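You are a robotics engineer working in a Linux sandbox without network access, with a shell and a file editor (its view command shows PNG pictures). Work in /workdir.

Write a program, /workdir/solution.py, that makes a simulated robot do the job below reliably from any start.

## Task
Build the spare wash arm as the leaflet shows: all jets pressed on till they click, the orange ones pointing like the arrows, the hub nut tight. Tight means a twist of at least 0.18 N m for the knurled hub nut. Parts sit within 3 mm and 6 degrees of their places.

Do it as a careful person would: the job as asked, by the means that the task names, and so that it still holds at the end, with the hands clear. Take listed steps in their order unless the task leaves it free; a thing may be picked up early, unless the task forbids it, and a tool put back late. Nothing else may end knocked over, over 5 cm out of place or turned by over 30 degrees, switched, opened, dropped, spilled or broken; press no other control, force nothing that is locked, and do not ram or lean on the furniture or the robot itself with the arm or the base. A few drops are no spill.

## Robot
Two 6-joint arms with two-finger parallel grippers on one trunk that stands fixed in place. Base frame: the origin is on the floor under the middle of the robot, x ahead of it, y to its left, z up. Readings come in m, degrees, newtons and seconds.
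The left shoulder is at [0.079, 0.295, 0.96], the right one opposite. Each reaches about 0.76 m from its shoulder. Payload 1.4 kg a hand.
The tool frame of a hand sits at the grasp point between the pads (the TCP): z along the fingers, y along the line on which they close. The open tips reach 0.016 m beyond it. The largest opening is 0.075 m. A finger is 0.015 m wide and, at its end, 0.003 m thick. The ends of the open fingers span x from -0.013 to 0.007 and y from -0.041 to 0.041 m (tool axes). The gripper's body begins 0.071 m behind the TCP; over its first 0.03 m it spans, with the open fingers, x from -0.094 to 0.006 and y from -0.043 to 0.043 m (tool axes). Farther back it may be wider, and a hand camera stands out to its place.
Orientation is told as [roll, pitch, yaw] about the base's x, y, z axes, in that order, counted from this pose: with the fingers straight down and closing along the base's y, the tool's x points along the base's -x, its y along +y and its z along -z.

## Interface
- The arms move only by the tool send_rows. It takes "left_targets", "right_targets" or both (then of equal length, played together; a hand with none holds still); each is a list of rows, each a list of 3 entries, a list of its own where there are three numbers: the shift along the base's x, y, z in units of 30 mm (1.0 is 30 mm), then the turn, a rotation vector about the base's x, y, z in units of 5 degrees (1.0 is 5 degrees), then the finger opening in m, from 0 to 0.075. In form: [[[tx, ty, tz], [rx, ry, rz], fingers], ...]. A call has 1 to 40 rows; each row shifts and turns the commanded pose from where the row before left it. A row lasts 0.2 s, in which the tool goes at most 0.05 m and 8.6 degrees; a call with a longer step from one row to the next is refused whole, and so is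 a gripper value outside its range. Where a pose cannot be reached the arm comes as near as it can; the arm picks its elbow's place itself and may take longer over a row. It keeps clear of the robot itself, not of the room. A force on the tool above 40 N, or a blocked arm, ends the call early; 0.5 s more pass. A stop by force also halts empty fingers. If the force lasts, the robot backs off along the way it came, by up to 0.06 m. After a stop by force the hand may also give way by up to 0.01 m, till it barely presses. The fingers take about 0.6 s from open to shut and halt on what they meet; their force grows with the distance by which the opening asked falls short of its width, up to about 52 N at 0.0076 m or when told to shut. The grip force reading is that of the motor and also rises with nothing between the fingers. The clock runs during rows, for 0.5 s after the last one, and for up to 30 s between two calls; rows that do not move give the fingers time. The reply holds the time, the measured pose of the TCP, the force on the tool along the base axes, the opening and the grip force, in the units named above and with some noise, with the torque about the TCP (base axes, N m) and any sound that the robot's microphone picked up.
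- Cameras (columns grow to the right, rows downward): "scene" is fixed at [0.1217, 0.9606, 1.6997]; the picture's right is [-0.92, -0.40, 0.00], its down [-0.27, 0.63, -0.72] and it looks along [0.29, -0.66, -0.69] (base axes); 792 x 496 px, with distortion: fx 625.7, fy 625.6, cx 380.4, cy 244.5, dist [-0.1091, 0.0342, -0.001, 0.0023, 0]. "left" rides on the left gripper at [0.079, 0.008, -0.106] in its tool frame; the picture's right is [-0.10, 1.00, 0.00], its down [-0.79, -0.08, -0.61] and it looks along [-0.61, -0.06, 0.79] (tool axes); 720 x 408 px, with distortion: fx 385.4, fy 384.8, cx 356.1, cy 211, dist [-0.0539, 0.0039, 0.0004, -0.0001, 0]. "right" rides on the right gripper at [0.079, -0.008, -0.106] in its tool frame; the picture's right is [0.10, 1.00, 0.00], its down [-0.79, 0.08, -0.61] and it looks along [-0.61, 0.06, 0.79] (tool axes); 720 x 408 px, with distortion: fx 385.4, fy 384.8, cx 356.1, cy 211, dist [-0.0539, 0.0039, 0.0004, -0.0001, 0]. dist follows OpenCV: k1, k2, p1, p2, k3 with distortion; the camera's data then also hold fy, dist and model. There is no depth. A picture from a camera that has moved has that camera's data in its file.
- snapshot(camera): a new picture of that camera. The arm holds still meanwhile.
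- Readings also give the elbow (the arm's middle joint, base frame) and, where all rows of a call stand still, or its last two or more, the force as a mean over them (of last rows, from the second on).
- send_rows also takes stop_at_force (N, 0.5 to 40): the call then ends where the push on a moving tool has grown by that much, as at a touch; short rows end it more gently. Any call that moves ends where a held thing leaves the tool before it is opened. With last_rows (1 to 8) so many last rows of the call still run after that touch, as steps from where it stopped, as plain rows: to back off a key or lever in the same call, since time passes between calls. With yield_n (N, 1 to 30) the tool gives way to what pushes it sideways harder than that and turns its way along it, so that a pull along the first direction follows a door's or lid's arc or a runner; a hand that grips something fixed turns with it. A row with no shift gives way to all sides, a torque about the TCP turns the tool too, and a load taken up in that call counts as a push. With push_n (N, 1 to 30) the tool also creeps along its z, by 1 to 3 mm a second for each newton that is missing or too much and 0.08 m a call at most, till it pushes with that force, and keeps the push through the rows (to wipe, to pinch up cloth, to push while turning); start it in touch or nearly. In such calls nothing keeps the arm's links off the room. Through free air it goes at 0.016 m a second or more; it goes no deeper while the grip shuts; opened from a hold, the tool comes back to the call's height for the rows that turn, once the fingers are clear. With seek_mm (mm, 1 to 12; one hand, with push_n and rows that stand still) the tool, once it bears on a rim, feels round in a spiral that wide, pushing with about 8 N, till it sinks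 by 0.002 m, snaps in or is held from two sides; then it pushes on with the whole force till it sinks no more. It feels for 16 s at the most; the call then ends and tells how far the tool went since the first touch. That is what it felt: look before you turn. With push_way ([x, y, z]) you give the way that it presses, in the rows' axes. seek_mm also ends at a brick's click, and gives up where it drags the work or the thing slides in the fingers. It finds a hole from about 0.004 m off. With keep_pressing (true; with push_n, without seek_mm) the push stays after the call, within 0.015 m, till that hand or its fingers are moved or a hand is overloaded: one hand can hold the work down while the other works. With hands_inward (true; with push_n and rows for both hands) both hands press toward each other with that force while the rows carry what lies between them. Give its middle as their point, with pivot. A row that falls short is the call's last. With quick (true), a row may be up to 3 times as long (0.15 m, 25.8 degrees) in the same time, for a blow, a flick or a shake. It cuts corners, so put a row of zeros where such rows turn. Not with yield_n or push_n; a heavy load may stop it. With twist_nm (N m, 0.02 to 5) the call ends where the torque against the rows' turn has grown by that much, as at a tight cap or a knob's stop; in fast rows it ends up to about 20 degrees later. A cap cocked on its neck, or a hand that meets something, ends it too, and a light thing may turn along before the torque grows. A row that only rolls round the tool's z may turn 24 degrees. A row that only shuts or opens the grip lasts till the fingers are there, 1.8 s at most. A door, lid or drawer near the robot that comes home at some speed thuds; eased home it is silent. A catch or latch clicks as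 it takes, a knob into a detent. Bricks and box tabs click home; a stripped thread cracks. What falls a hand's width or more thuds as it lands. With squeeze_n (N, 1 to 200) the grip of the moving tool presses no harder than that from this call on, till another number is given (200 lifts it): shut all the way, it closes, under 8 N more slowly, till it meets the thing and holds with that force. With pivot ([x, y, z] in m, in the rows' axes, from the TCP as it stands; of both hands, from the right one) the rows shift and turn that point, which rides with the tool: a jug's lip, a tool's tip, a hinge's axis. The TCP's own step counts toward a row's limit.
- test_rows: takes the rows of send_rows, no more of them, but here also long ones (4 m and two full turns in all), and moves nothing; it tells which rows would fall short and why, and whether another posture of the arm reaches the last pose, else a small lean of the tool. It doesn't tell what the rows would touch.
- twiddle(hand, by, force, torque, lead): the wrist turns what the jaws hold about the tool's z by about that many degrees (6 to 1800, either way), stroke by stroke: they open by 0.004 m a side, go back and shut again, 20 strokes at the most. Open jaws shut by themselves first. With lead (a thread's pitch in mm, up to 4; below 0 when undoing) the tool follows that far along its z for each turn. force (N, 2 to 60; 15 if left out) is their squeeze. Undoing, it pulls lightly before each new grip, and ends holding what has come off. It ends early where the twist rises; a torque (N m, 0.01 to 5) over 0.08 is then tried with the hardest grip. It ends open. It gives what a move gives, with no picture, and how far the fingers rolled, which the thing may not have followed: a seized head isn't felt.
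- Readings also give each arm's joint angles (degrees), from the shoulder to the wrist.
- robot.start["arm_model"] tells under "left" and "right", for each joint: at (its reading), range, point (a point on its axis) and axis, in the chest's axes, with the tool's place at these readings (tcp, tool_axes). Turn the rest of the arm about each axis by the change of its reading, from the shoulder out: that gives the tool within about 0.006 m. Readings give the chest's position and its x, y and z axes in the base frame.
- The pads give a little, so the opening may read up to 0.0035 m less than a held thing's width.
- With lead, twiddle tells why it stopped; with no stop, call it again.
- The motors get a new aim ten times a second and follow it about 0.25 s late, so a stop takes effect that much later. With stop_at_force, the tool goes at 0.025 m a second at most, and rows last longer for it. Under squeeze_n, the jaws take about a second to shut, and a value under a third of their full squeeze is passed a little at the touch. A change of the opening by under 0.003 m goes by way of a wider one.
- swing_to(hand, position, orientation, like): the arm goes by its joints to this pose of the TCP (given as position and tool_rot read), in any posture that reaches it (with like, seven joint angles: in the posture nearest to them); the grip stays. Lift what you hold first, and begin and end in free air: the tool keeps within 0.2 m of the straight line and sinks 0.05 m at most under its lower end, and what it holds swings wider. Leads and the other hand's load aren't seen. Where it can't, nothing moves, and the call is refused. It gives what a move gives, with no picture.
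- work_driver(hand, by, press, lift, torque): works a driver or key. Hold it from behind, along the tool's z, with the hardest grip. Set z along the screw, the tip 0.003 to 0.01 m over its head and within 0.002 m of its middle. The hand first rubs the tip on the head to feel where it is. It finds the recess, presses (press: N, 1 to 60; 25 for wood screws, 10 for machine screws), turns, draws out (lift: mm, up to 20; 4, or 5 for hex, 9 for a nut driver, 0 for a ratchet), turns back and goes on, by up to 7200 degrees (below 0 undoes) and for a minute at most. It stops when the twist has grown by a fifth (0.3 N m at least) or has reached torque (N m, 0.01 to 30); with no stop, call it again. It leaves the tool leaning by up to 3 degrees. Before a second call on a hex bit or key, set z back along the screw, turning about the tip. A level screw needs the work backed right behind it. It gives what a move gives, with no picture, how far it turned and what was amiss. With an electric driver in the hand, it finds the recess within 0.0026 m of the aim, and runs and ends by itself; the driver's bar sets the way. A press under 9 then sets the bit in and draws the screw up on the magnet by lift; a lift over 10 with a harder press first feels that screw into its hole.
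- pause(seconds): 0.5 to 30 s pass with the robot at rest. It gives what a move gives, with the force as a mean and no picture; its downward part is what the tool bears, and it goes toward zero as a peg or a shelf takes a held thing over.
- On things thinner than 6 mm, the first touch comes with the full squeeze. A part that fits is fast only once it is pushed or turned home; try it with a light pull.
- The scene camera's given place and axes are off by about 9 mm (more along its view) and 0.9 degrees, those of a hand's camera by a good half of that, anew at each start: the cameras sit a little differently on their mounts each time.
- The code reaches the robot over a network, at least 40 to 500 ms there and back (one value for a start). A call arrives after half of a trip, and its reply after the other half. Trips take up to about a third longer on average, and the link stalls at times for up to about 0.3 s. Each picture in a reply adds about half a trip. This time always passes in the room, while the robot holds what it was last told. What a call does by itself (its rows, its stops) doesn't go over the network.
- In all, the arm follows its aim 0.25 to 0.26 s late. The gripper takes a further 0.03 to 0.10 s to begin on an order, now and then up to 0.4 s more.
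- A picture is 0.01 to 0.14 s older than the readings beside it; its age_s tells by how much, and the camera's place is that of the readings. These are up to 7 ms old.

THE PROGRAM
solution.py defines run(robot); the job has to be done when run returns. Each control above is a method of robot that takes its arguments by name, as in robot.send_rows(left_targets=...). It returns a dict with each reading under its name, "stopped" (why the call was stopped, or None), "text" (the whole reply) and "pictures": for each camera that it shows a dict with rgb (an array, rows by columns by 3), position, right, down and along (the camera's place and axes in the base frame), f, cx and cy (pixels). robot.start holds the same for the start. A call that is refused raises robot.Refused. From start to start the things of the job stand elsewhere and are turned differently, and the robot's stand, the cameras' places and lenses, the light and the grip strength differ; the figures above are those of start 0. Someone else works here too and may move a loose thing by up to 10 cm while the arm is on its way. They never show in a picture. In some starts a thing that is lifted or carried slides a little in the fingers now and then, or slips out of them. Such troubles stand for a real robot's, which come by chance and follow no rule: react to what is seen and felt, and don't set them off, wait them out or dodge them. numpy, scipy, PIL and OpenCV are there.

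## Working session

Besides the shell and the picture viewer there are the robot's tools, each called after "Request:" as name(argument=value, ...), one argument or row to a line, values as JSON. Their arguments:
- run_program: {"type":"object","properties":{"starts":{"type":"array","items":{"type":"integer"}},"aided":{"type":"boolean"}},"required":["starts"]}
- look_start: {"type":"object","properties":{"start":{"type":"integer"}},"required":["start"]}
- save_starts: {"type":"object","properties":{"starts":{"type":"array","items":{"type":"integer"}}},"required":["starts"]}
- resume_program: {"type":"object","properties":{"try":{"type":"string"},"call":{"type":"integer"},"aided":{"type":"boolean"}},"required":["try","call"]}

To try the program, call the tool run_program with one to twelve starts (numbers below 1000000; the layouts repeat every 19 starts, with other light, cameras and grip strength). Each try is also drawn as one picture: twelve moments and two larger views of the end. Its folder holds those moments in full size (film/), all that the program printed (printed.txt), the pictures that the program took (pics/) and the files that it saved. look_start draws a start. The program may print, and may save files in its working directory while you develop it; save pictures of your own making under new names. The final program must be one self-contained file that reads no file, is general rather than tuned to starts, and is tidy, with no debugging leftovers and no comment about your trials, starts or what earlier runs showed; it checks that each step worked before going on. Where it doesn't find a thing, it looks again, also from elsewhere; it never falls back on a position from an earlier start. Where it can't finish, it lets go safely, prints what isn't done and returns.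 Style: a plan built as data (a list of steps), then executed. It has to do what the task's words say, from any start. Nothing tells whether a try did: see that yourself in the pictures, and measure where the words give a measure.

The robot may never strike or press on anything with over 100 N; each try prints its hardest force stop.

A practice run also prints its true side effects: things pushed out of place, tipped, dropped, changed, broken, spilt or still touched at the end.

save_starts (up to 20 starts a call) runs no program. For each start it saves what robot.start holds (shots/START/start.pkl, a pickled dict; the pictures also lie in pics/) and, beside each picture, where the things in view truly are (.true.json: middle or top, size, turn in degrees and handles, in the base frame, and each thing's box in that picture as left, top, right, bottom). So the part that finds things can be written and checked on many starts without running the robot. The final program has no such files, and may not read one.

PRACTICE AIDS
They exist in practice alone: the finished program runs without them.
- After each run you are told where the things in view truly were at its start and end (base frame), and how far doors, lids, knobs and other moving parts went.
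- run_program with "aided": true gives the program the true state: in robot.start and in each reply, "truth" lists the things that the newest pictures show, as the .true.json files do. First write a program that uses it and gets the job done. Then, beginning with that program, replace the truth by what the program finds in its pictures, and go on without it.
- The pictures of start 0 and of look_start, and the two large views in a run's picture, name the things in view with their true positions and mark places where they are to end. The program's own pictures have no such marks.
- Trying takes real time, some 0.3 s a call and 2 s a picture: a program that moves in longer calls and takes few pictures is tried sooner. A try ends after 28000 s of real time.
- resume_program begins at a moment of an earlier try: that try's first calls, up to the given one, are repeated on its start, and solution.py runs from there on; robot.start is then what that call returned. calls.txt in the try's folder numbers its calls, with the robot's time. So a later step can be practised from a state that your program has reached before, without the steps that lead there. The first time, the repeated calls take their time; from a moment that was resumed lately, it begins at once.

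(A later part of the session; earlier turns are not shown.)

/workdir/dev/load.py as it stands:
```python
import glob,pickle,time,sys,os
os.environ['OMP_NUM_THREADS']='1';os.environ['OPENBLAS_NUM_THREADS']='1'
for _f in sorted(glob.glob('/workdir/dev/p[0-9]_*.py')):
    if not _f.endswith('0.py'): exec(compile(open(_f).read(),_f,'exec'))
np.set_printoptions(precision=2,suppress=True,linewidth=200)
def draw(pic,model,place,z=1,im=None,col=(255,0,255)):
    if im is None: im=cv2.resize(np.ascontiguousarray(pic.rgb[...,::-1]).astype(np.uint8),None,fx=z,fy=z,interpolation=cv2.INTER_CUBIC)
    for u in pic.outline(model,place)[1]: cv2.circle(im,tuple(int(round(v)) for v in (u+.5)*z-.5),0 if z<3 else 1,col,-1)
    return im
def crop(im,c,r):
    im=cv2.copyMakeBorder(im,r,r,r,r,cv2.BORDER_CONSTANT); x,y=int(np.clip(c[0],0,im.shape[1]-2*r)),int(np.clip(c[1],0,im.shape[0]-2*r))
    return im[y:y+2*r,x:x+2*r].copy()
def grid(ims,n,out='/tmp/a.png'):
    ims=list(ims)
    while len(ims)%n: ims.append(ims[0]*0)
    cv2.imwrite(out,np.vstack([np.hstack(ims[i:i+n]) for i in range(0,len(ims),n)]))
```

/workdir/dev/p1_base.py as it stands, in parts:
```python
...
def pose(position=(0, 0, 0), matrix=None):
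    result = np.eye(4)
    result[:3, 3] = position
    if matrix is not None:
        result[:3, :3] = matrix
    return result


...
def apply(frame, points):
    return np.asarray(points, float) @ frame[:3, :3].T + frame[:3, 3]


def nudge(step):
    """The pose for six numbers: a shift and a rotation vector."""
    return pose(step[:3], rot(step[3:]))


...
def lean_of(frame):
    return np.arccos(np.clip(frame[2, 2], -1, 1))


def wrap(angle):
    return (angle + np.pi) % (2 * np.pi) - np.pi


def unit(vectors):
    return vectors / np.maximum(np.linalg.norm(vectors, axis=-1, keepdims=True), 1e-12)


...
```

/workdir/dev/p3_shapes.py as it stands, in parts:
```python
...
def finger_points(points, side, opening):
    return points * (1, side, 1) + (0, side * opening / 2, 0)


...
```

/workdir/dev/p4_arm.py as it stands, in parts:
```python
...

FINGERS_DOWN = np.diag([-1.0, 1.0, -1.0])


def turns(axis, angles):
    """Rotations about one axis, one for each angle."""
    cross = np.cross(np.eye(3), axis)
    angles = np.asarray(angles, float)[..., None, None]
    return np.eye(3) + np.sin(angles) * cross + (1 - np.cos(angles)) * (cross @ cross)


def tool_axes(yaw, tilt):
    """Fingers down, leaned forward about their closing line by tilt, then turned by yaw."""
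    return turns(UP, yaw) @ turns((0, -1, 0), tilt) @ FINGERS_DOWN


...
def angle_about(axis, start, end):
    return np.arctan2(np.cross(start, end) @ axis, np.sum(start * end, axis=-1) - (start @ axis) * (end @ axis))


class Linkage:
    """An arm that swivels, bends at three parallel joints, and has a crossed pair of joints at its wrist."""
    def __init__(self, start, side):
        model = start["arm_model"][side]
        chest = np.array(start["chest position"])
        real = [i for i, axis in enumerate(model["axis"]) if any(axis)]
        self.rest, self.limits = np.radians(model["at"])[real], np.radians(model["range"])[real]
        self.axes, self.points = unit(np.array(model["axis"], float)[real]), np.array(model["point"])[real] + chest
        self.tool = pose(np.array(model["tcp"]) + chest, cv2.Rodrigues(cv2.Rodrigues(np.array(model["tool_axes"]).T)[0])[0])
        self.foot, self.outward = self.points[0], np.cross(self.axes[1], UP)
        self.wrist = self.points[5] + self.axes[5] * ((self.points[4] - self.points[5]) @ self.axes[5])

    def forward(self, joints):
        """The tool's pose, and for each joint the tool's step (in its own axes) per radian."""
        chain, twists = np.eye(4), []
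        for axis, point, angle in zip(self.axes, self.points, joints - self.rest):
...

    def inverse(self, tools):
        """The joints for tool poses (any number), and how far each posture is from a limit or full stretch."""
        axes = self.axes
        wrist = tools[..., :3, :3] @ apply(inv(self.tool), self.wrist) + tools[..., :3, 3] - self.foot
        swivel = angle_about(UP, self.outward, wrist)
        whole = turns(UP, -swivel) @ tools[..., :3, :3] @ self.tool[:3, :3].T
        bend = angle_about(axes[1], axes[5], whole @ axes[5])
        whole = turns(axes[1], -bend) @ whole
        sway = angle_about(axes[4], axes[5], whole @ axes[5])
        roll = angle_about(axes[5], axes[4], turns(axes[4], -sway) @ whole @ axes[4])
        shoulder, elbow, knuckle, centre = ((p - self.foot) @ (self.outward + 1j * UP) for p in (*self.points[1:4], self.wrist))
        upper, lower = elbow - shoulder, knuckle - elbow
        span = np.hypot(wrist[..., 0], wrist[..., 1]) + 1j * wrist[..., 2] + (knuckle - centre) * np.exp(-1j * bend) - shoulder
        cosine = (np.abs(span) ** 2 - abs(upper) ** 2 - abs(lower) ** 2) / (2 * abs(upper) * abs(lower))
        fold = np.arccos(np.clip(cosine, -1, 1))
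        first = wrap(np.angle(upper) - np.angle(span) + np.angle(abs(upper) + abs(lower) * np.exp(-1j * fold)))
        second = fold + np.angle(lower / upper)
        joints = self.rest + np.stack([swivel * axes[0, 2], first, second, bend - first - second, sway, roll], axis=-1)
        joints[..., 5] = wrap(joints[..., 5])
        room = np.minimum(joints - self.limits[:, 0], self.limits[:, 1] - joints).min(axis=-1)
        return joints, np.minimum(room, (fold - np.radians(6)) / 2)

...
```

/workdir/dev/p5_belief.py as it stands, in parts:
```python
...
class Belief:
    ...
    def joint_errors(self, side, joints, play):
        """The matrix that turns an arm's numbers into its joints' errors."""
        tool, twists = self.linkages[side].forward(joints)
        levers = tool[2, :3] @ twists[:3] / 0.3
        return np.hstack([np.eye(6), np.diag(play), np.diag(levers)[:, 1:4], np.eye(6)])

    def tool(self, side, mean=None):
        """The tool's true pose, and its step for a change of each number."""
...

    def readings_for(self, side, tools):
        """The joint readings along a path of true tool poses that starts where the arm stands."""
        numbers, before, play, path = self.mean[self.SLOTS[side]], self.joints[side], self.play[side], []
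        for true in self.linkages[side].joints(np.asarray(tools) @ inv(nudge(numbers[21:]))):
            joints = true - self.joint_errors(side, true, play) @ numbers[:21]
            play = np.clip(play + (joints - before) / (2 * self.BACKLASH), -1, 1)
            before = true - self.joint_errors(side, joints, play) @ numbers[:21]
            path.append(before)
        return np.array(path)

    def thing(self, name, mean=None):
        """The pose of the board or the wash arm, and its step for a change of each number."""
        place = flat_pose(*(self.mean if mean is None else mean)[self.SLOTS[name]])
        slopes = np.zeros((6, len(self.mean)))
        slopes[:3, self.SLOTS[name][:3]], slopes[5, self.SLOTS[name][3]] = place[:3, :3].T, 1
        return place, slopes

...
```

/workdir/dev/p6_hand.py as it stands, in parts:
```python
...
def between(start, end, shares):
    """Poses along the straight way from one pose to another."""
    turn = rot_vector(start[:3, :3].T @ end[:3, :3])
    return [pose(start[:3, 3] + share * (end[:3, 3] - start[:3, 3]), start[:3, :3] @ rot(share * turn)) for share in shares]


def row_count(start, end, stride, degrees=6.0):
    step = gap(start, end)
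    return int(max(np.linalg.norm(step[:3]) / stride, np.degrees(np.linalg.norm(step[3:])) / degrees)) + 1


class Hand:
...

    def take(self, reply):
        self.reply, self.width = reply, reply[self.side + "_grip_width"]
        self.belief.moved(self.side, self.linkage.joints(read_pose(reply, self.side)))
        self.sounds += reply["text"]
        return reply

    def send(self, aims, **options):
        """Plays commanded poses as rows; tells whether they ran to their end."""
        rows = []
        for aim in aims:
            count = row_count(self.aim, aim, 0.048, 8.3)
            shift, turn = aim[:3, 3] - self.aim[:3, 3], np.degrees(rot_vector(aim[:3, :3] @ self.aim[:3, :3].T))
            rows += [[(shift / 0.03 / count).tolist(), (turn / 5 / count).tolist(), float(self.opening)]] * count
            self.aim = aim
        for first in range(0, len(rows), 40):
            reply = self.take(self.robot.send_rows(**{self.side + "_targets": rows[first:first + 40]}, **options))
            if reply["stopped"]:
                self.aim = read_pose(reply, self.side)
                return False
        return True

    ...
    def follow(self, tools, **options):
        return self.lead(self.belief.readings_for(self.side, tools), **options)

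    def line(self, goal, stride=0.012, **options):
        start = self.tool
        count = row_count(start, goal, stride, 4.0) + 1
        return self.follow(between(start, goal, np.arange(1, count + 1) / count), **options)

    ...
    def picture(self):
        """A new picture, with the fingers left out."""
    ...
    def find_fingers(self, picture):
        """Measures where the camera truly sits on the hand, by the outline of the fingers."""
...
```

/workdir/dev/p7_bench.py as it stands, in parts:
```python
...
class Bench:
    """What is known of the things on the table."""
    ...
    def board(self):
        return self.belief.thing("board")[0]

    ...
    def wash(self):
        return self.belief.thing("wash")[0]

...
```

```bash
cd /workdir/dev; cat > p8_ways.py <<'EOF'


# ---------------------------------------------------------------- room to move

YAWS, TILTS = np.radians(np.arange(0, 360, 10)), np.radians(np.arange(-30, 55, 5))
AXES = tool_axes(YAWS[:, None], TILTS[None, :])


def poses(matrices, positions):
    result = np.zeros(np.broadcast_shapes(np.shape(matrices)[:-2], np.shape(positions)[:-1]) + (4, 4))
    result[..., :3, :3], result[..., :3, 3], result[..., 3, 3] = matrices, positions, 1
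    return result


def hand_points(opening):
    """Balls that cover a hand, as rows of a middle (in the tool's axes) and a radius."""
    lines = [np.linspace(a, b, 3)[:2] for line in (FINGER_OUTER, FINGER_PAD, FINGER_BACK) for a, b in zip(line, line[1:])]
    finger = np.vstack(lines + [FINGER_OUTER[-1], FINGER_BACK[-1]])
    fingers = np.vstack([finger_points(finger, side, opening) for side in (-1, 1)])
    body = [(x, y, z, 0.01) for x in (-0.094, -0.06, -0.027, 0.006) for y in (-0.043, 0, 0.043) for z in (-0.071, -0.1)]
    camera = [(0.079, 0, -0.106, 0.032), (0.04, 0, -0.115, 0.02)]
    return np.vstack([np.c_[fingers, 0.06 * (TIP - fingers[:, 2])], body, camera])


def part_posts(kind, place):
    """Upright posts that cover a part, as rows of x, y, radius and the height of the top."""
    lean = lean_of(place)
    middle = apply(place, UP * kind.height / 2)
    top = middle[2] + kind.radius * np.sin(lean) + kind.height / 2 * abs(np.cos(lean))
    posts = [(*middle[:2], kind.radius + 0.003 * np.sin(lean), top)]
    if kind is DRIVE_JET:
        nozzle = apply(place, (0.0155, 0, 0.0115))
        posts.append((*nozzle[:2], 0.0065, nozzle[2] + 0.005))
    return posts


def wash_posts(wash, mounted):
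    along = np.linspace(-0.187, 0.187, 23)
    posts = [(x, 0.0335 - 0.09 * abs(x), DECK) for x in along] + [(0, HUB_RADIUS, HUB_TOP)]
    posts += [(x, PEG_RADIUS, PEG_TOP) for x in INNER_PEGS + OUTER_PEGS]
    posts = [(*apply(wash, (x, 0, 0))[:2], radius, wash[2, 3] + top) for x, radius, top in posts]
    return posts + [post for kind, seat in mounted for post in part_posts(kind, wash @ seat)]


def ground(board, points, margin=0.0):
    """The height of the board or the table under some points."""
    on_board = np.all(np.abs(apply(inv(board), points)[..., :2]) < BOARD_HALF + margin, axis=-1)
    return board[2, 3] - np.where(on_board, 0, BOARD_THICKNESS)


class Room:
    """The board, the table and what stands on them, as things to keep clear of."""

    def __init__(self, board, posts):
        self.board, self.posts = board, np.array(posts).reshape(-1, 4)

    def clearance(self, tools, balls):
        """For each tool pose, how far the balls stay from the ground, and how far from everything else."""
        points = np.einsum("nij,mj->nmi", tools[:, :3, :3], balls[:, :3]) + tools[:, None, :3, 3]
        floor = (points[..., 2] - ground(self.board, points, 0.002) - balls[:, 3]).min(axis=1)
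        local = apply(inv(self.board), points)
        rest = (np.minimum(BOARD_HALF[1] + 0.02 - local[..., 1], BOARD_HALF[0] + 0.3 - np.abs(local[..., 0])) - balls[:, 3]).min(axis=1)
        for x, y, radius, top in self.posts:
            near = np.flatnonzero(np.hypot(tools[:, 0, 3] - x, tools[:, 1, 3] - y) < 0.2)
            if len(near):
                beside = np.hypot(points[near, :, 0] - x, points[near, :, 1] - y) - radius
                rest[near] = np.minimum(rest[near], (np.maximum(beside, points[near, :, 2] - top + 0.004) - balls[:, 3]).min(axis=1))
        return floor, rest


def shortfall(hand, tools):
    """How far these tool poses are from lying well within the arm's reach, in radians of its joints."""
    wrist = np.linalg.norm((tools[..., :3, 3] - 0.25 * tools[..., :3, 2] - hand.linkage.foot)[..., :2], axis=-1)
    return np.maximum(np.maximum(0.07 - hand.room(tools), 3 * (0.17 - wrist)), 0)


def raised(hand, tool, height):
    """A pose over another one, drawn in toward the shoulder as far as the reach demands."""
    inward = unit((hand.linkage.foot - tool[:3, 3]) * (1, 1, 0))
    options = poses(tool[:3, :3], tool[:3, 3] + UP * max(height - tool[2, 3], 0) + np.outer(np.arange(0, 0.12, 0.005), inward))
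    return options[np.argmin(shortfall(hand, options))]


def swing(hand, start, end):
    """Poses along the way that takes the joints evenly from one pose to another."""
    first, last = hand.belief.true_joints(hand.side, np.array([start, end]))
    count = max(row_count(start, end, 0.03), int(np.degrees(np.abs(last - first).max()) / 6) + 1) + 1
    shares = np.arange(1, count + 1) / count
    shares = 0.6 * shares + 0.4 * (1 - np.cos(np.pi * shares)) / 2
    return [hand.belief.tool_at(hand.side, first + share * (last - first)) for share in shares]


def route(hand, room, goal):
    """The lowest way to a pose that keeps clear of everything."""
    start, balls = hand.tool, hand.balls()

    def clearance(tools):
        return np.minimum(*room.clearance(np.array(tools), balls)).min()

    direct = swing(hand, start, goal)
    if clearance(direct) > min(0.015, clearance([start, goal]) - 0.002):
        return direct
    for height in room.board[2, 3] + np.array([0.05, 0.07, 0.09, 0.11, 0.14, 0.18]):
        over_start, over_goal = raised(hand, start, height), raised(hand, goal, height)
        across = [over_start] + swing(hand, over_start, over_goal)
        if clearance(across) > 0.015:
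            break
    up, down = row_count(start, over_start, 0.02), row_count(over_goal, goal, 0.015)
    return between(start, over_start, np.arange(1, up) / up) + across + between(over_goal, goal, np.arange(1, down + 1) / down)


def view_pose(hand, point, distance, lowest):
    """A reachable pose from which the camera sees a point, as steeply as may be, in the part of its picture that is free."""
    sight = hand.mount[:3, :3] @ unit(np.array([0, -0.3, 1]))
    tools = poses(AXES, point - AXES @ (hand.mount[:3, 3] + distance * sight)).reshape(-1, 4, 4)
    slant = np.arccos(-tools[:, 2, :3] @ sight)
    turn = np.abs(wrap(np.arctan2(-tools[:, 0, 1], tools[:, 1, 1]) - np.arctan2(*(point - hand.linkage.foot)[1::-1]) / 2))
    cost = 30 * shortfall(hand, tools) + 100 * np.maximum(lowest - tools[:, 2, 3], 0) + np.maximum(slant, 0.2) + 0.4 * turn
    return raised(hand, tools[np.argmin(cost)], lowest)
EOF
python3 - <<'EOF'
s=open('p5_belief.py').read()
old=s[s.index('    def readings_for'):s.index('    def thing')]
new='''    def true_joints(self, side, tools):
        return self.linkages[side].inverse(tools @ inv(nudge(self.mean[self.SLOTS[side][21:]])))[0]

    def tool_at(self, side, true_joints):
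        return self.linkages[side].forward(true_joints)[0] @ nudge(self.mean[self.SLOTS[side][21:]])

    def offsets(self, side):
        """How far the joints truly stand beyond their readings, about."""
        return self.joint_errors(side, self.joints[side], np.zeros(6)) @ self.mean[self.SLOTS[side][:21]]

    def readings_for(self, side, tools):
        """The joint readings along a path of true tool poses that starts where the arm stands."""
        numbers, before, play, path = self.mean[self.SLOTS[side][:21]], self.joints[side], self.play[side], []
        for true in self.true_joints(side, np.array(tools)):
            joints = true - self.joint_errors(side, true, play) @ numbers
            play = np.clip(play + (joints - before) / (2 * self.BACKLASH), -1, 1)
            before = true - self.joint_errors(side, joints, play) @ numbers
            path.append(before)
        return np.array(path)

'''
s=s.replace(old,new)
open('p5_belief.py','w').write(s)
s=open('p4_arm.py').read()
print(s[s.index('    def inverse'):])
EOF
python3 - <<'EOF'
exec(open('/workdir/dev/load.py').read())
st=pickle.load(open('/workdir/shots/0/start.pkl','rb'));L=Linkage(st,'left')
for r in np.arange(0.40,0.52,0.01):
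    q,room=L.inverse(pose((0.06+r,0.3,0.765),tool_axes(0,0)));print(round(r,2),np.degrees(q),round(float(room),3))
for r in np.arange(0.2,0.40,0.04):
    q,room=L.inverse(pose((0.06+r,0.3,0.765),tool_axes(0,0.5)));print(round(r,2),np.degrees(q),round(float(room),3))
print(np.degrees(L.limits))
EOF
```

```text
    def inverse(self, tools):
        """The joints for tool poses (any number), and how far each posture is from a limit or full stretch."""
        axes = self.axes
        wrist = tools[..., :3, :3] @ apply(inv(self.tool), self.wrist) + tools[..., :3, 3] - self.foot
        swivel = angle_about(UP, self.outward, wrist)
        whole = turns(UP, -swivel) @ tools[..., :3, :3] @ self.tool[:3, :3].T
        bend = angle_about(axes[1], axes[5], whole @ axes[5])
        whole = turns(axes[1], -bend) @ whole
        sway = angle_about(axes[4], axes[5], whole @ axes[5])
        roll = angle_about(axes[5], axes[4], turns(axes[4], -sway) @ whole @ axes[4])
        shoulder, elbow, knuckle, centre = ((p - self.foot) @ (self.outward + 1j * UP) for p in (*self.points[1:4], self.wrist))
        upper, lower = elbow - shoulder, knuckle - elbow
        span = np.hypot(wrist[..., 0], wrist[..., 1]) + 1j * wrist[..., 2] + (knuckle - centre) * np.exp(-1j * bend) - shoulder
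        cosine = (np.abs(span) ** 2 - abs(upper) ** 2 - abs(lower) ** 2) / (2 * abs(upper) * abs(lower))
        fold = np.arccos(np.clip(cosine, -1, 1))
        first = wrap(np.angle(upper) - np.angle(span) + np.angle(abs(upper) + abs(lower) * np.exp(-1j * fold)))
        second = fold + np.angle(lower / upper)
        joints = self.rest + np.stack([swivel * axes[0, 2], first, second, bend - first - second, sway, roll], axis=-1)
        joints[..., 5] = wrap(joints[..., 5])
        room = np.minimum(joints - self.limits[:, 0], self.limits[:, 1] - joints).min(axis=-1)
        return joints, np.minimum(room, (fold - np.radians(6)) / 2)

    def joints(self, tool):
        return self.inverse(tool)[0]

0.4 [ 0.02 50.44 82.47 47.09 90.    0.02] 0.547
0.41 [ 0.02 52.52 78.45 49.03 90.    0.02] 0.512
0.42 [ 0.02 54.72 74.19 51.09 90.    0.02] 0.475
0.43 [ 0.01 57.05 69.65 53.3  90.    0.02] 0.435
0.44 [ 0.01 59.56 64.73 55.71 90.    0.02] 0.392
0.45 [ 0.01 62.31 59.32 58.37 90.    0.02] 0.345
0.46 [ 0.01 65.39 53.22 61.39 90.    0.02] 0.292
0.47 [ 0.01 69.   46.04 64.96 90.    0.02] 0.229
0.48 [ 0.01 73.62 36.78 69.6  90.    0.02] 0.148
0.49 [ 0.01 82.73 18.33 78.94 90.    0.02] -0.013
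0.5 [ 0.01 85.06 13.76 81.18 90.    0.02] -0.052
0.51 [ 0.01 85.15 13.76 81.09 90.    0.02] -0.052
0.2 [  0.04  -1.5  169.37 -16.52  90.02   0.04] 0.098
0.24 [  0.04   6.49 160.56 -15.7   90.02   0.03] 0.252
0.28 [  0.03  13.14 151.38 -13.17  90.02   0.03] 0.412
0.32 [  0.03  19.24 141.83  -9.71  90.02   0.03] 0.579
0.36 [  0.02  25.14 131.83  -5.62  90.01   0.02] 0.753
[[-148.  173.]
 [ -88.  118.]
 [   2.  175.]
 [ -88.   88.]
 [   2.  178.]
 [-118.  118.]]
```

```bash
cd /workdir/dev; python3 - <<'EOF'
s=open('p4_arm.py').read()
old=s[s.index('    def inverse'):]
new='''    def inverse(self, tools):
        """The joints for any number of tool poses; beyond the reach the elbow comes out bent the wrong way."""
        axes = self.axes
        wrist = tools[..., :3, :3] @ apply(inv(self.tool), self.wrist) + tools[..., :3, 3] - self.foot
        swivel = angle_about(UP, self.outward, wrist)
        whole = turns(UP, -swivel) @ tools[..., :3, :3] @ self.tool[:3, :3].T
        bend = angle_about(axes[1], axes[5], whole @ axes[5])
        whole = turns(axes[1], -bend) @ whole
        sway = angle_about(axes[4], axes[5], whole @ axes[5])
        roll = angle_about(axes[5], axes[4], turns(axes[4], -sway) @ whole @ axes[4])
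        span = np.hypot(wrist[..., 0], wrist[..., 1]) + 1j * wrist[..., 2] - self.hand * np.exp(-1j * bend) - self.shoulder
        upper, lower = abs(self.upper), abs(self.lower)
        cosine = (np.abs(span) ** 2 - upper ** 2 - lower ** 2) / (2 * upper * lower)
        fold = np.arccos(np.clip(cosine, -1, 1)) - np.maximum(cosine - 1, 0)
        first = wrap(np.angle(self.upper) - np.angle(span) + np.angle(upper + lower * np.exp(-1j * fold)))
        second = fold + np.angle(self.lower / self.upper)
        joints = self.rest + np.stack([swivel * axes[0, 2], first, second, bend - first - second, sway, roll], axis=-1)
        joints[..., 5] = wrap(joints[..., 5])
        return joints

    def room(self, joints):
        """How far each posture is from the nearest limit."""
        return np.minimum(joints - self.limits[:, 0], self.limits[:, 1] - joints).min(axis=-1)
'''
s=s.replace(old,new)
s=s.replace("""        self.wrist = self.points[5] + self.axes[5] * ((self.points[4] - self.points[5]) @ self.axes[5])
""","""        self.wrist = self.points[5] + self.axes[5] * ((self.points[4] - self.points[5]) @ self.axes[5])
        in_plane = (np.vstack([self.points[1:4], self.wrist]) - self.foot) @ (self.outward + 1j * UP)
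        self.shoulder, (self.upper, self.lower, self.hand) = in_plane[0], np.diff(in_plane)
        self.limits[2, 0] = self.rest[2] + np.angle(self.lower / self.upper) + LEAST_FOLD
""").replace("FINGERS_DOWN = np.diag([-1.0, 1.0, -1.0])\n","FINGERS_DOWN = np.diag([-1.0, 1.0, -1.0])\nLEAST_FOLD = np.radians(24)  # an elbow straighter than this follows its command badly\n")
open('p4_arm.py','w').write(s)
s=open('p5_belief.py').read()
s=s.replace("inv(nudge(self.mean[self.SLOTS[side][21:]])))[0]","inv(nudge(self.mean[self.SLOTS[side][21:]])))")
open('p5_belief.py','w').write(s)
s=open('p6_hand.py').read()
s=s.replace("linkage.joints(","linkage.inverse(")
s=s.replace("""    def take(self, reply):""","""    def room(self, tools):
        return self.linkage.room(self.belief.true_joints(self.side, tools) - self.belief.offsets(self.side))

    def take(self, reply):""")
open('p6_hand.py','w').write(s)
s=open('p8_ways.py').read()
s=s.replace("start, balls = hand.tool, hand.balls()","start, balls = hand.tool, hand_points(hand.width)")
open('p8_ways.py','w').write(s)
EOF
cat > /workdir/solution.py <<'EOF'
exec(open('/workdir/dev/load.py').read())
def run(robot):
    b=Bench(robot);LOG=[];T={}
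    class Spy:
        start=robot.start
        def snapshot(s,camera):
            r=robot.snapshot(camera=camera);s.pic=r['pictures'][camera]
            for t in r['truth']: T[(t['name'],tuple(t['centre']))]=t
            return r
        def send_rows(s,**k):
            r=robot.send_rows(**k)
            ex=[l for l in r['text'].split('\n') if not l.startswith(('left','right','chest','time_s'))]
            if ex: print(ex)
            return r
    spy=Spy()
    for h in b.hands: h.robot=spy
    def go(h,goal):
        room=Room(b.board,wash_posts(b.wash,[])) if 'wash' in b.found else None
        h.follow(route(h,room,goal) if room else swing(h,h.tool,goal))
        return gap(h.tool,goal)[:3]*1e3
    def park(h): go(h,pose((0.27,h.sign*0.36,1.0),tool_axes(0,0)))
    def look(h,tag,e):
        p=b.look(h);print(h.side,tag,e,[(n,round(float(f.support),2),f.count,round(float(f.strain),1)) for n,f in p.fits.items()],b.belief.mean[54:]*1e3)
        LOG.append(dict(side=h.side,tag=tag,pic=spy.pic,camera=p.camera,mount=h.mount,width=h.width,board=b.board,wash=b.wash))
    for h,o in (b.hands,b.hands[::-1]):
        park(o)
        e=go(h,pose((0.36,h.sign*0.12,1.03),tool_axes(-h.sign*0.2,0)))
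        f=h.find_fingers(h.picture());h.mount=inv(f.place);print('fingers',f.support,h.mount[:3,3])
        look(h,'over',e)
        if 'wash' not in b.found:
            e=go(h,pose((0.44,h.sign*0.06,1.03),tool_axes(-h.sign*0.2,0.1)));look(h,'over2',e)
        for u,v in((-0.13,0.14),(0.01,0.1),(0.01,0.3),(-0.13,0.34)):
            e=go(h,view_pose(h,apply(b.board,(-h.sign*v,u,0)),0.33,b.board[2,3]+0.12));look(h,'survey',e)
    pickle.dump(dict(log=LOG,truth=list(T.values())),open('log.pkl','wb'))
EOF
```

```text
(no output)
```

Request:
run_program(
  starts=[30,35],
  aided=true,
)

```text
start 30: the program ran to its end; ended at 45 s after 24 calls; force stops 0; side effects: none; picture: runs/007_start30/film.png
truly, at the start (base frame, m): drive jet middle [0.48, 0.044, 0.756], turned -59.0 degrees; slip ring middle [0.639, 0.232, 0.751], turned -81.0 degrees; bearing collar middle [0.465, -0.035, 0.754], turned 16.0 degrees; hub seal middle [0.65, -0.294, 0.752], turned -148.0 degrees; round jet middle [0.463, 0.202, 0.756], turned -129.0 degrees; round jet middle [0.545, 0.195, 0.756], turned 25.0 degrees; round jet middle [0.603, 0.032, 0.756], turned -97.0 degrees; round jet middle [0.455, -0.108, 0.756], turned 120.0 degrees; drive jet middle [0.51, -0.295, 0.756], turned 145.0 degrees; knurled hub nut middle [0.582, -0.252, 0.756], turned 135.0 degrees; green work board middle [0.63, -0.05, 0.744], turned -90.0 degrees; spare wash arm middle [0.665, -0.05, 0.778], turned -90.0 degrees
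truly, at the end (base frame, m): drive jet middle [0.48, 0.044, 0.756], turned -59.0 degrees; slip ring middle [0.639, 0.232, 0.751], turned -81.0 degrees; bearing collar middle [0.465, -0.035, 0.754], turned 16.0 degrees; hub seal middle [0.65, -0.294, 0.752], turned -148.0 degrees; round jet middle [0.463, 0.202, 0.756], turned -129.0 degrees; round jet middle [0.545, 0.195, 0.756], turned 25.0 degrees; round jet middle [0.603, 0.032, 0.756], turned -97.0 degrees; round jet middle [0.455, -0.108, 0.756], turned 120.0 degrees; drive jet middle [0.51, -0.295, 0.756], turned 145.0 degrees; knurled hub nut middle [0.582, -0.252, 0.756], turned 135.0 degrees; green work board middle [0.63, -0.05, 0.744], turned -90.0 degrees; spare wash arm middle [0.665, -0.05, 0.778], turned -90.0 degrees
fingers 0.9631353975454923 [ 0.08  0.   -0.1 ]
left over [ -30.38 -240.03   -8.54] [('board', 0.9, 114, 1.4), ('wash', 0.82, 142, 0.8)] [  644.82   -40.54   740.12 -1538.8    682.84   -41.8  -1537.69]
left survey [-1.13  1.25  2.21] [('board', 0.9, 131, 3.1), ('wash', 0.94, 174, 1.3)] [  630.96   -38.97   732.48 -1552.16   667.29   -39.5  -1555.94]
left survey [ 0.22 -0.15  3.32] [('board', 0.92, 97, 1.1), ('wash', 0.94, 299, 1.8)] [  630.74   -39.66   734.24 -1552.79   667.21   -39.88 -1553.35]
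left survey [-4.55 -0.31 -2.04] [('board', 0.95, 77, 1.1), ('wash', 0.92, 190, 0.8)] [  630.19   -38.8    736.08 -1549.95   666.67   -38.9  -1550.25]
left survey [-0.73 -0.07  0.65] [('board', 0.97, 104, 1.2), ('wash', 0.89, 142, 1.1)] [  629.51   -39.     738.32 -1548.83   666.02   -39.   -1549.08]
fingers 0.952471566347235 [ 0.08 -0.01 -0.1 ]
right over [-29.97 137.38  -6.72] [('board', 0.94, 187, 1.9), ('wash', 0.88, 155, 1.1)] [  631.     -35.37   744.89 -1541.17   667.24   -34.63 -1540.69]
right survey [ 0.16  0.41 -1.84] [('board', 0.92, 142, 1.0), ('wash', 0.88, 208, 1.1)] [  631.47   -34.79   744.85 -1538.99   667.59   -33.88 -1539.08]
right survey [-0.98  1.27  0.82] [('board', 0.97, 101, 1.0), ('wash', 0.95, 312, 1.4)] [  631.15   -35.14   745.19 -1540.73   667.23   -34.29 -1540.88]
right survey [-0.38  1.65  0.41] [('board', 0.94, 79, 2.1), ('wash', 0.9, 187, 1.5)] [  629.48   -36.84   746.89 -1544.75   665.56   -35.85 -1544.77]
right survey [-0.16  0.51  1.32] [('board', 0.93, 90, 1.5), ('wash', 0.9, 157, 1.1)] [  628.6    -38.09   747.56 -1545.91   664.65   -36.98 -1545.83]

start 35: the program ran to its end; ended at 35 s after 24 calls; force stops 0; side effects: none; picture: runs/007_start35/film.png
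truly, at the start (base frame, m): drive jet middle [0.636, 0.241, 0.756], turned -133.0 degrees; slip ring middle [0.541, 0.352, 0.744], turned 159.0 degrees; bearing collar middle [0.473, 0.069, 0.754], turned -9.0 degrees; hub seal middle [0.511, 0.184, 0.752], turned 127.0 degrees; round jet middle [0.476, 0.132, 0.756], turned 84.0 degrees; round jet middle [0.59, 0.297, 0.748], turned -60.0 degrees; round jet middle [0.555, 0.057, 0.756], turned -148.0 degrees; round jet middle [0.457, 0.005, 0.756], turned -52.0 degrees; drive jet middle [0.466, -0.194, 0.756], turned 86.0 degrees; knurled hub nut middle [0.589, -0.286, 0.754], turned 165.0 degrees
truly, at the end (base frame, m): drive jet middle [0.636, 0.241, 0.756], turned -133.0 degrees; slip ring middle [0.541, 0.352, 0.744], turned 159.0 degrees; bearing collar middle [0.473, 0.069, 0.754], turned -9.0 degrees; hub seal middle [0.511, 0.184, 0.752], turned 127.0 degrees; round jet middle [0.476, 0.132, 0.756], turned 84.0 degrees; round jet middle [0.59, 0.297, 0.748], turned -60.0 degrees; round jet middle [0.555, 0.057, 0.756], turned -148.0 degrees; round jet middle [0.457, 0.005, 0.756], turned -52.0 degrees; drive jet middle [0.466, -0.194, 0.756], turned 86.0 degrees; knurled hub nut middle [0.589, -0.286, 0.754], turned 165.0 degrees; green work board middle [0.63, 0.0, 0.744], turned -90.0 degrees; spare wash arm middle [0.665, 0.0, 0.778], turned -90.0 degrees
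fingers 0.9459263531855963 [ 0.08  0.01 -0.1 ]
left over [   5.17 -127.79  -17.95] [('board', 0.97, 149, 1.3), ('wash', 0.96, 141, 0.4)] [  628.38    -1.98   742.18 -1572.17   664.33    -2.4  -1569.62]
left survey [-5.42 -4.68  2.97] [('board', 0.96, 139, 1.9), ('wash', 0.94, 173, 0.9)] [  624.78    -0.03   734.12 -1576.77   660.93    -1.05 -1577.84]
left survey [-0.91 -2.42  2.38] [('board', 0.99, 94, 1.2), ('wash', 0.95, 299, 1.5)] [  623.92    -0.4    737.17 -1572.2    659.95    -0.88 -1572.02]
left survey [ 0.44 -0.66 -0.66] [('board', 0.99, 75, 1.1), ('wash', 0.95, 188, 0.4)] [  622.21     0.68   738.79 -1569.32   658.37     0.2  -1569.04]
left survey [-1.77 -0.6  -4.53] [('board', 0.98, 93, 1.1), ('wash', 0.91, 125, 0.7)] [  621.37     1.27   739.78 -1568.92   657.54     0.72 -1568.93]
fingers 0.9470094505194764 [ 0.08 -0.01 -0.11]
right over [-26.97 127.41  -7.52] [('board', 0.94, 153, 1.5), ('wash', 0.94, 140, 1.5)] [  625.13     8.38   743.55 -1555.11   661.       8.74 -1555.15]
right survey [ 1.23 -1.1   0.82] [('board', 0.93, 138, 1.3), ('wash', 0.94, 186, 0.9)] [  625.67     8.89   743.49 -1553.08   661.49     9.38 -1553.36]
right survey [ 1.87 -2.02  1.59] [('board', 0.97, 99, 0.9), ('wash', 0.95, 308, 1.2)] [  625.38     8.96   744.11 -1553.81   661.14     9.44 -1554.28]
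right survey [ 0.98  2.42 -0.31] [('board', 0.89, 77, 0.9), ('wash', 0.94, 182, 0.9)] [  624.6      8.24   744.84 -1555.46   660.34     8.8  -1555.77]
right survey [-1.05  0.16  2.67] [('board', 0.88, 105, 1.5), ('wash', 0.93, 136, 1.2)] [  624.03     7.4    745.51 -1556.34   659.73     8.07 -1556.46]
```

```bash
cd /workdir; cp solution.py dev/survey_collect.py; cat > solution.py <<'EOF'
exec(open('/workdir/dev/load.py').read())
def run(robot):
    b=Bench(robot)
    h=b.hands[0]
    for goal in (pose((0.36,0.12,1.03),tool_axes(-0.2,0)),pose((0.4,0.3,0.9),tool_axes(0,0)),pose((0.58,0.3,0.9),tool_axes(0,0)),pose((0.4,0.3,0.9),tool_axes(0,0)),pose((0.3,0.3,0.85),tool_axes(0,0.6)),pose((0.3,0.3,0.85),tool_axes(1.9,0.3)),pose((0.3,0.3,0.85),tool_axes(-1.9,0.3))):
        print(h.room(goal),np.degrees(h.linkage.inverse(goal)))
        h.follow(swing(h,h.tool,goal));print(gap(h.tool,goal)*1e3,[l for l in h.reply['text'].split('\n') if not l.startswith(('right','chest','left_'))],h.reply['left_joint angles'])
EOF
```

```text
(no output)
```

Request:
run_program(
  starts=[35],
  aided=true,
)

```text
start 35: the program ran to its end; ended at 29 s after 8 calls; force stops 0; side effects: none; picture: runs/008_start35/film.png
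truly, at the start (base frame, m): drive jet middle [0.636, 0.241, 0.756], turned -133.0 degrees; slip ring middle [0.541, 0.352, 0.744], turned 159.0 degrees; bearing collar middle [0.473, 0.069, 0.754], turned -9.0 degrees; hub seal middle [0.511, 0.184, 0.752], turned 127.0 degrees; round jet middle [0.476, 0.132, 0.756], turned 84.0 degrees; round jet middle [0.59, 0.297, 0.748], turned -60.0 degrees; round jet middle [0.555, 0.057, 0.756], turned -148.0 degrees; round jet middle [0.457, 0.005, 0.756], turned -52.0 degrees; drive jet middle [0.466, -0.194, 0.756], turned 86.0 degrees; knurled hub nut middle [0.589, -0.286, 0.754], turned 165.0 degrees
truly, at the end (base frame, m): drive jet middle [0.636, 0.241, 0.756], turned -133.0 degrees; slip ring middle [0.541, 0.352, 0.744], turned 159.0 degrees; bearing collar middle [0.473, 0.069, 0.754], turned -9.0 degrees; hub seal middle [0.511, 0.184, 0.752], turned 127.0 degrees; round jet middle [0.476, 0.132, 0.756], turned 84.0 degrees; round jet middle [0.59, 0.297, 0.748], turned -60.0 degrees; round jet middle [0.555, 0.057, 0.756], turned -148.0 degrees; round jet middle [0.457, 0.005, 0.756], turned -52.0 degrees; drive jet middle [0.466, -0.194, 0.756], turned 86.0 degrees; knurled hub nut middle [0.589, -0.286, 0.754], turned 165.0 degrees
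-0.1285053741103812 [28.8  30.31 54.38 95.31 90.   17.34]
[   4.02 -151.45  -18.64   -3.76    8.59   71.35] ['time_s: 2.7', 'left hand out of reach, approached as far as the arm can: row 10 (row 10: joint 4 at its end (1 is at the shoulder); short by 0.008 m and 0.0 degrees)', "left joints allow a turn about the tool's z of: [120.0, -120.0]"] [5.7, 21.6, 0.0, 70.9, 86.6, 89.7, -1.8]
0.42720042956529336 [-0.01 26.57 89.97 63.47 90.   -0.01]
[-6.35 -0.23  2.25  3.84 -9.14 -3.68] ['time_s: 4.7', "left joints allow a turn about the tool's z of: [120.0, -120.0]"] [-0.1, 25.0, 0.0, 91.1, 64.0, 90.3, -0.1]
-0.8843470056210568 [ -0.01  84.69 -12.91 108.23  90.    -0.01]
[-45.71   0.1    7.03   3.8  104.78  -2.27] ['time_s: 8.0', 'left hand out of reach, approached as far as the arm can: row 13 (row 13: joint 4 at its end (1 is at the shoulder); short by 0.007 m and 0.0 degrees)', "left joints allow a turn about the tool's z of: [120.0, -120.0]"] [0.0, 57.6, 0.0, 34.6, 81.1, 90.3, 0.0]
0.42777252106509334 [-0.01 26.57 89.97 63.47 90.   -0.01]
[ -29.45   -0.37   -6.41    5.59 -138.29   -1.85] ['time_s: 11.2', "left joints allow a turn about the tool's z of: [120.0, -120.0]"] [-0.1, 27.2, 0.0, 90.8, 69.5, 90.4, 0.0]
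0.3237368038536883 [ -0.02 -20.66 156.45   9.84  89.99  -0.02]
[ 0.73 -0.16  1.91  0.69 10.05 -1.28] ['time_s: 14.7', "left joints allow a turn about the tool's z of: [130.0, -130.0]"] [-0.2, -22.0, 0.0, 156.7, 9.8, 89.9, 0.0]
0.1162439761121754 [  1.6    2.86 131.45  51.88 106.07 111.34]
[ 0.49 -0.91 -2.73 10.09  2.5  -3.72] ['time_s: 19.7', "left joints allow a turn about the tool's z of: [240.0, 0.0]"] [1.5, 3.1, 0.0, 131.5, 51.9, 106.1, 111.1]
0.11644528897756112 [  -1.59    2.88  131.42   51.88   73.93 -111.33]
[-1.57 -1.02  0.89  3.15 -3.86  0.8 ] ['time_s: 29.3', "left joints allow a turn about the tool's z of: [0.0, -240.0]"] [-2.0, 2.5, 0.0, 131.2, 51.8, 74.0, -111.5]
```

```bash
cd /workdir; python3 - <<'EOF'
s=open('dev/p6_hand.py').read()
s=s.replace('''            if reply["stopped"]:''','''            if reply["stopped"] or "short by" in reply["text"]:''')
open('dev/p6_hand.py','w').write(s)
s=open('dev/survey_collect.py').read()
s=s.replace("pose((0.36,h.sign*0.12,1.03),tool_axes(-h.sign*0.2,0))","pose((0.38,h.sign*0.14,1.0),tool_axes(-h.sign*0.25,0.1))").replace("pose((0.44,h.sign*0.06,1.03),tool_axes(-h.sign*0.2,0.1))","pose((0.48,h.sign*0.08,1.0),tool_axes(-h.sign*0.3,0.35))").replace("0.36,1.0)","0.36,0.98)")
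s=s.replace("p=b.look(h);print(","p=b.look(h)\n        if min(f.support for f in p.fits.values())<0.8 or np.abs(e).max()>8: print(").replace("print('fingers',f.support,h.mount[:3,3])","f.support<0.85 and print('fingers',f.support,h.mount[:3,3]*1e3)")
s=s.replace("not l.startswith(('left','right','chest','time_s'))","not l.startswith(('left_','right_','chest','time_s')) and 'joints allow' not in l")
open('solution.py','w').write(s);open('dev/survey_collect.py','w').write(s)
EOF
```

```text
(no output)
```

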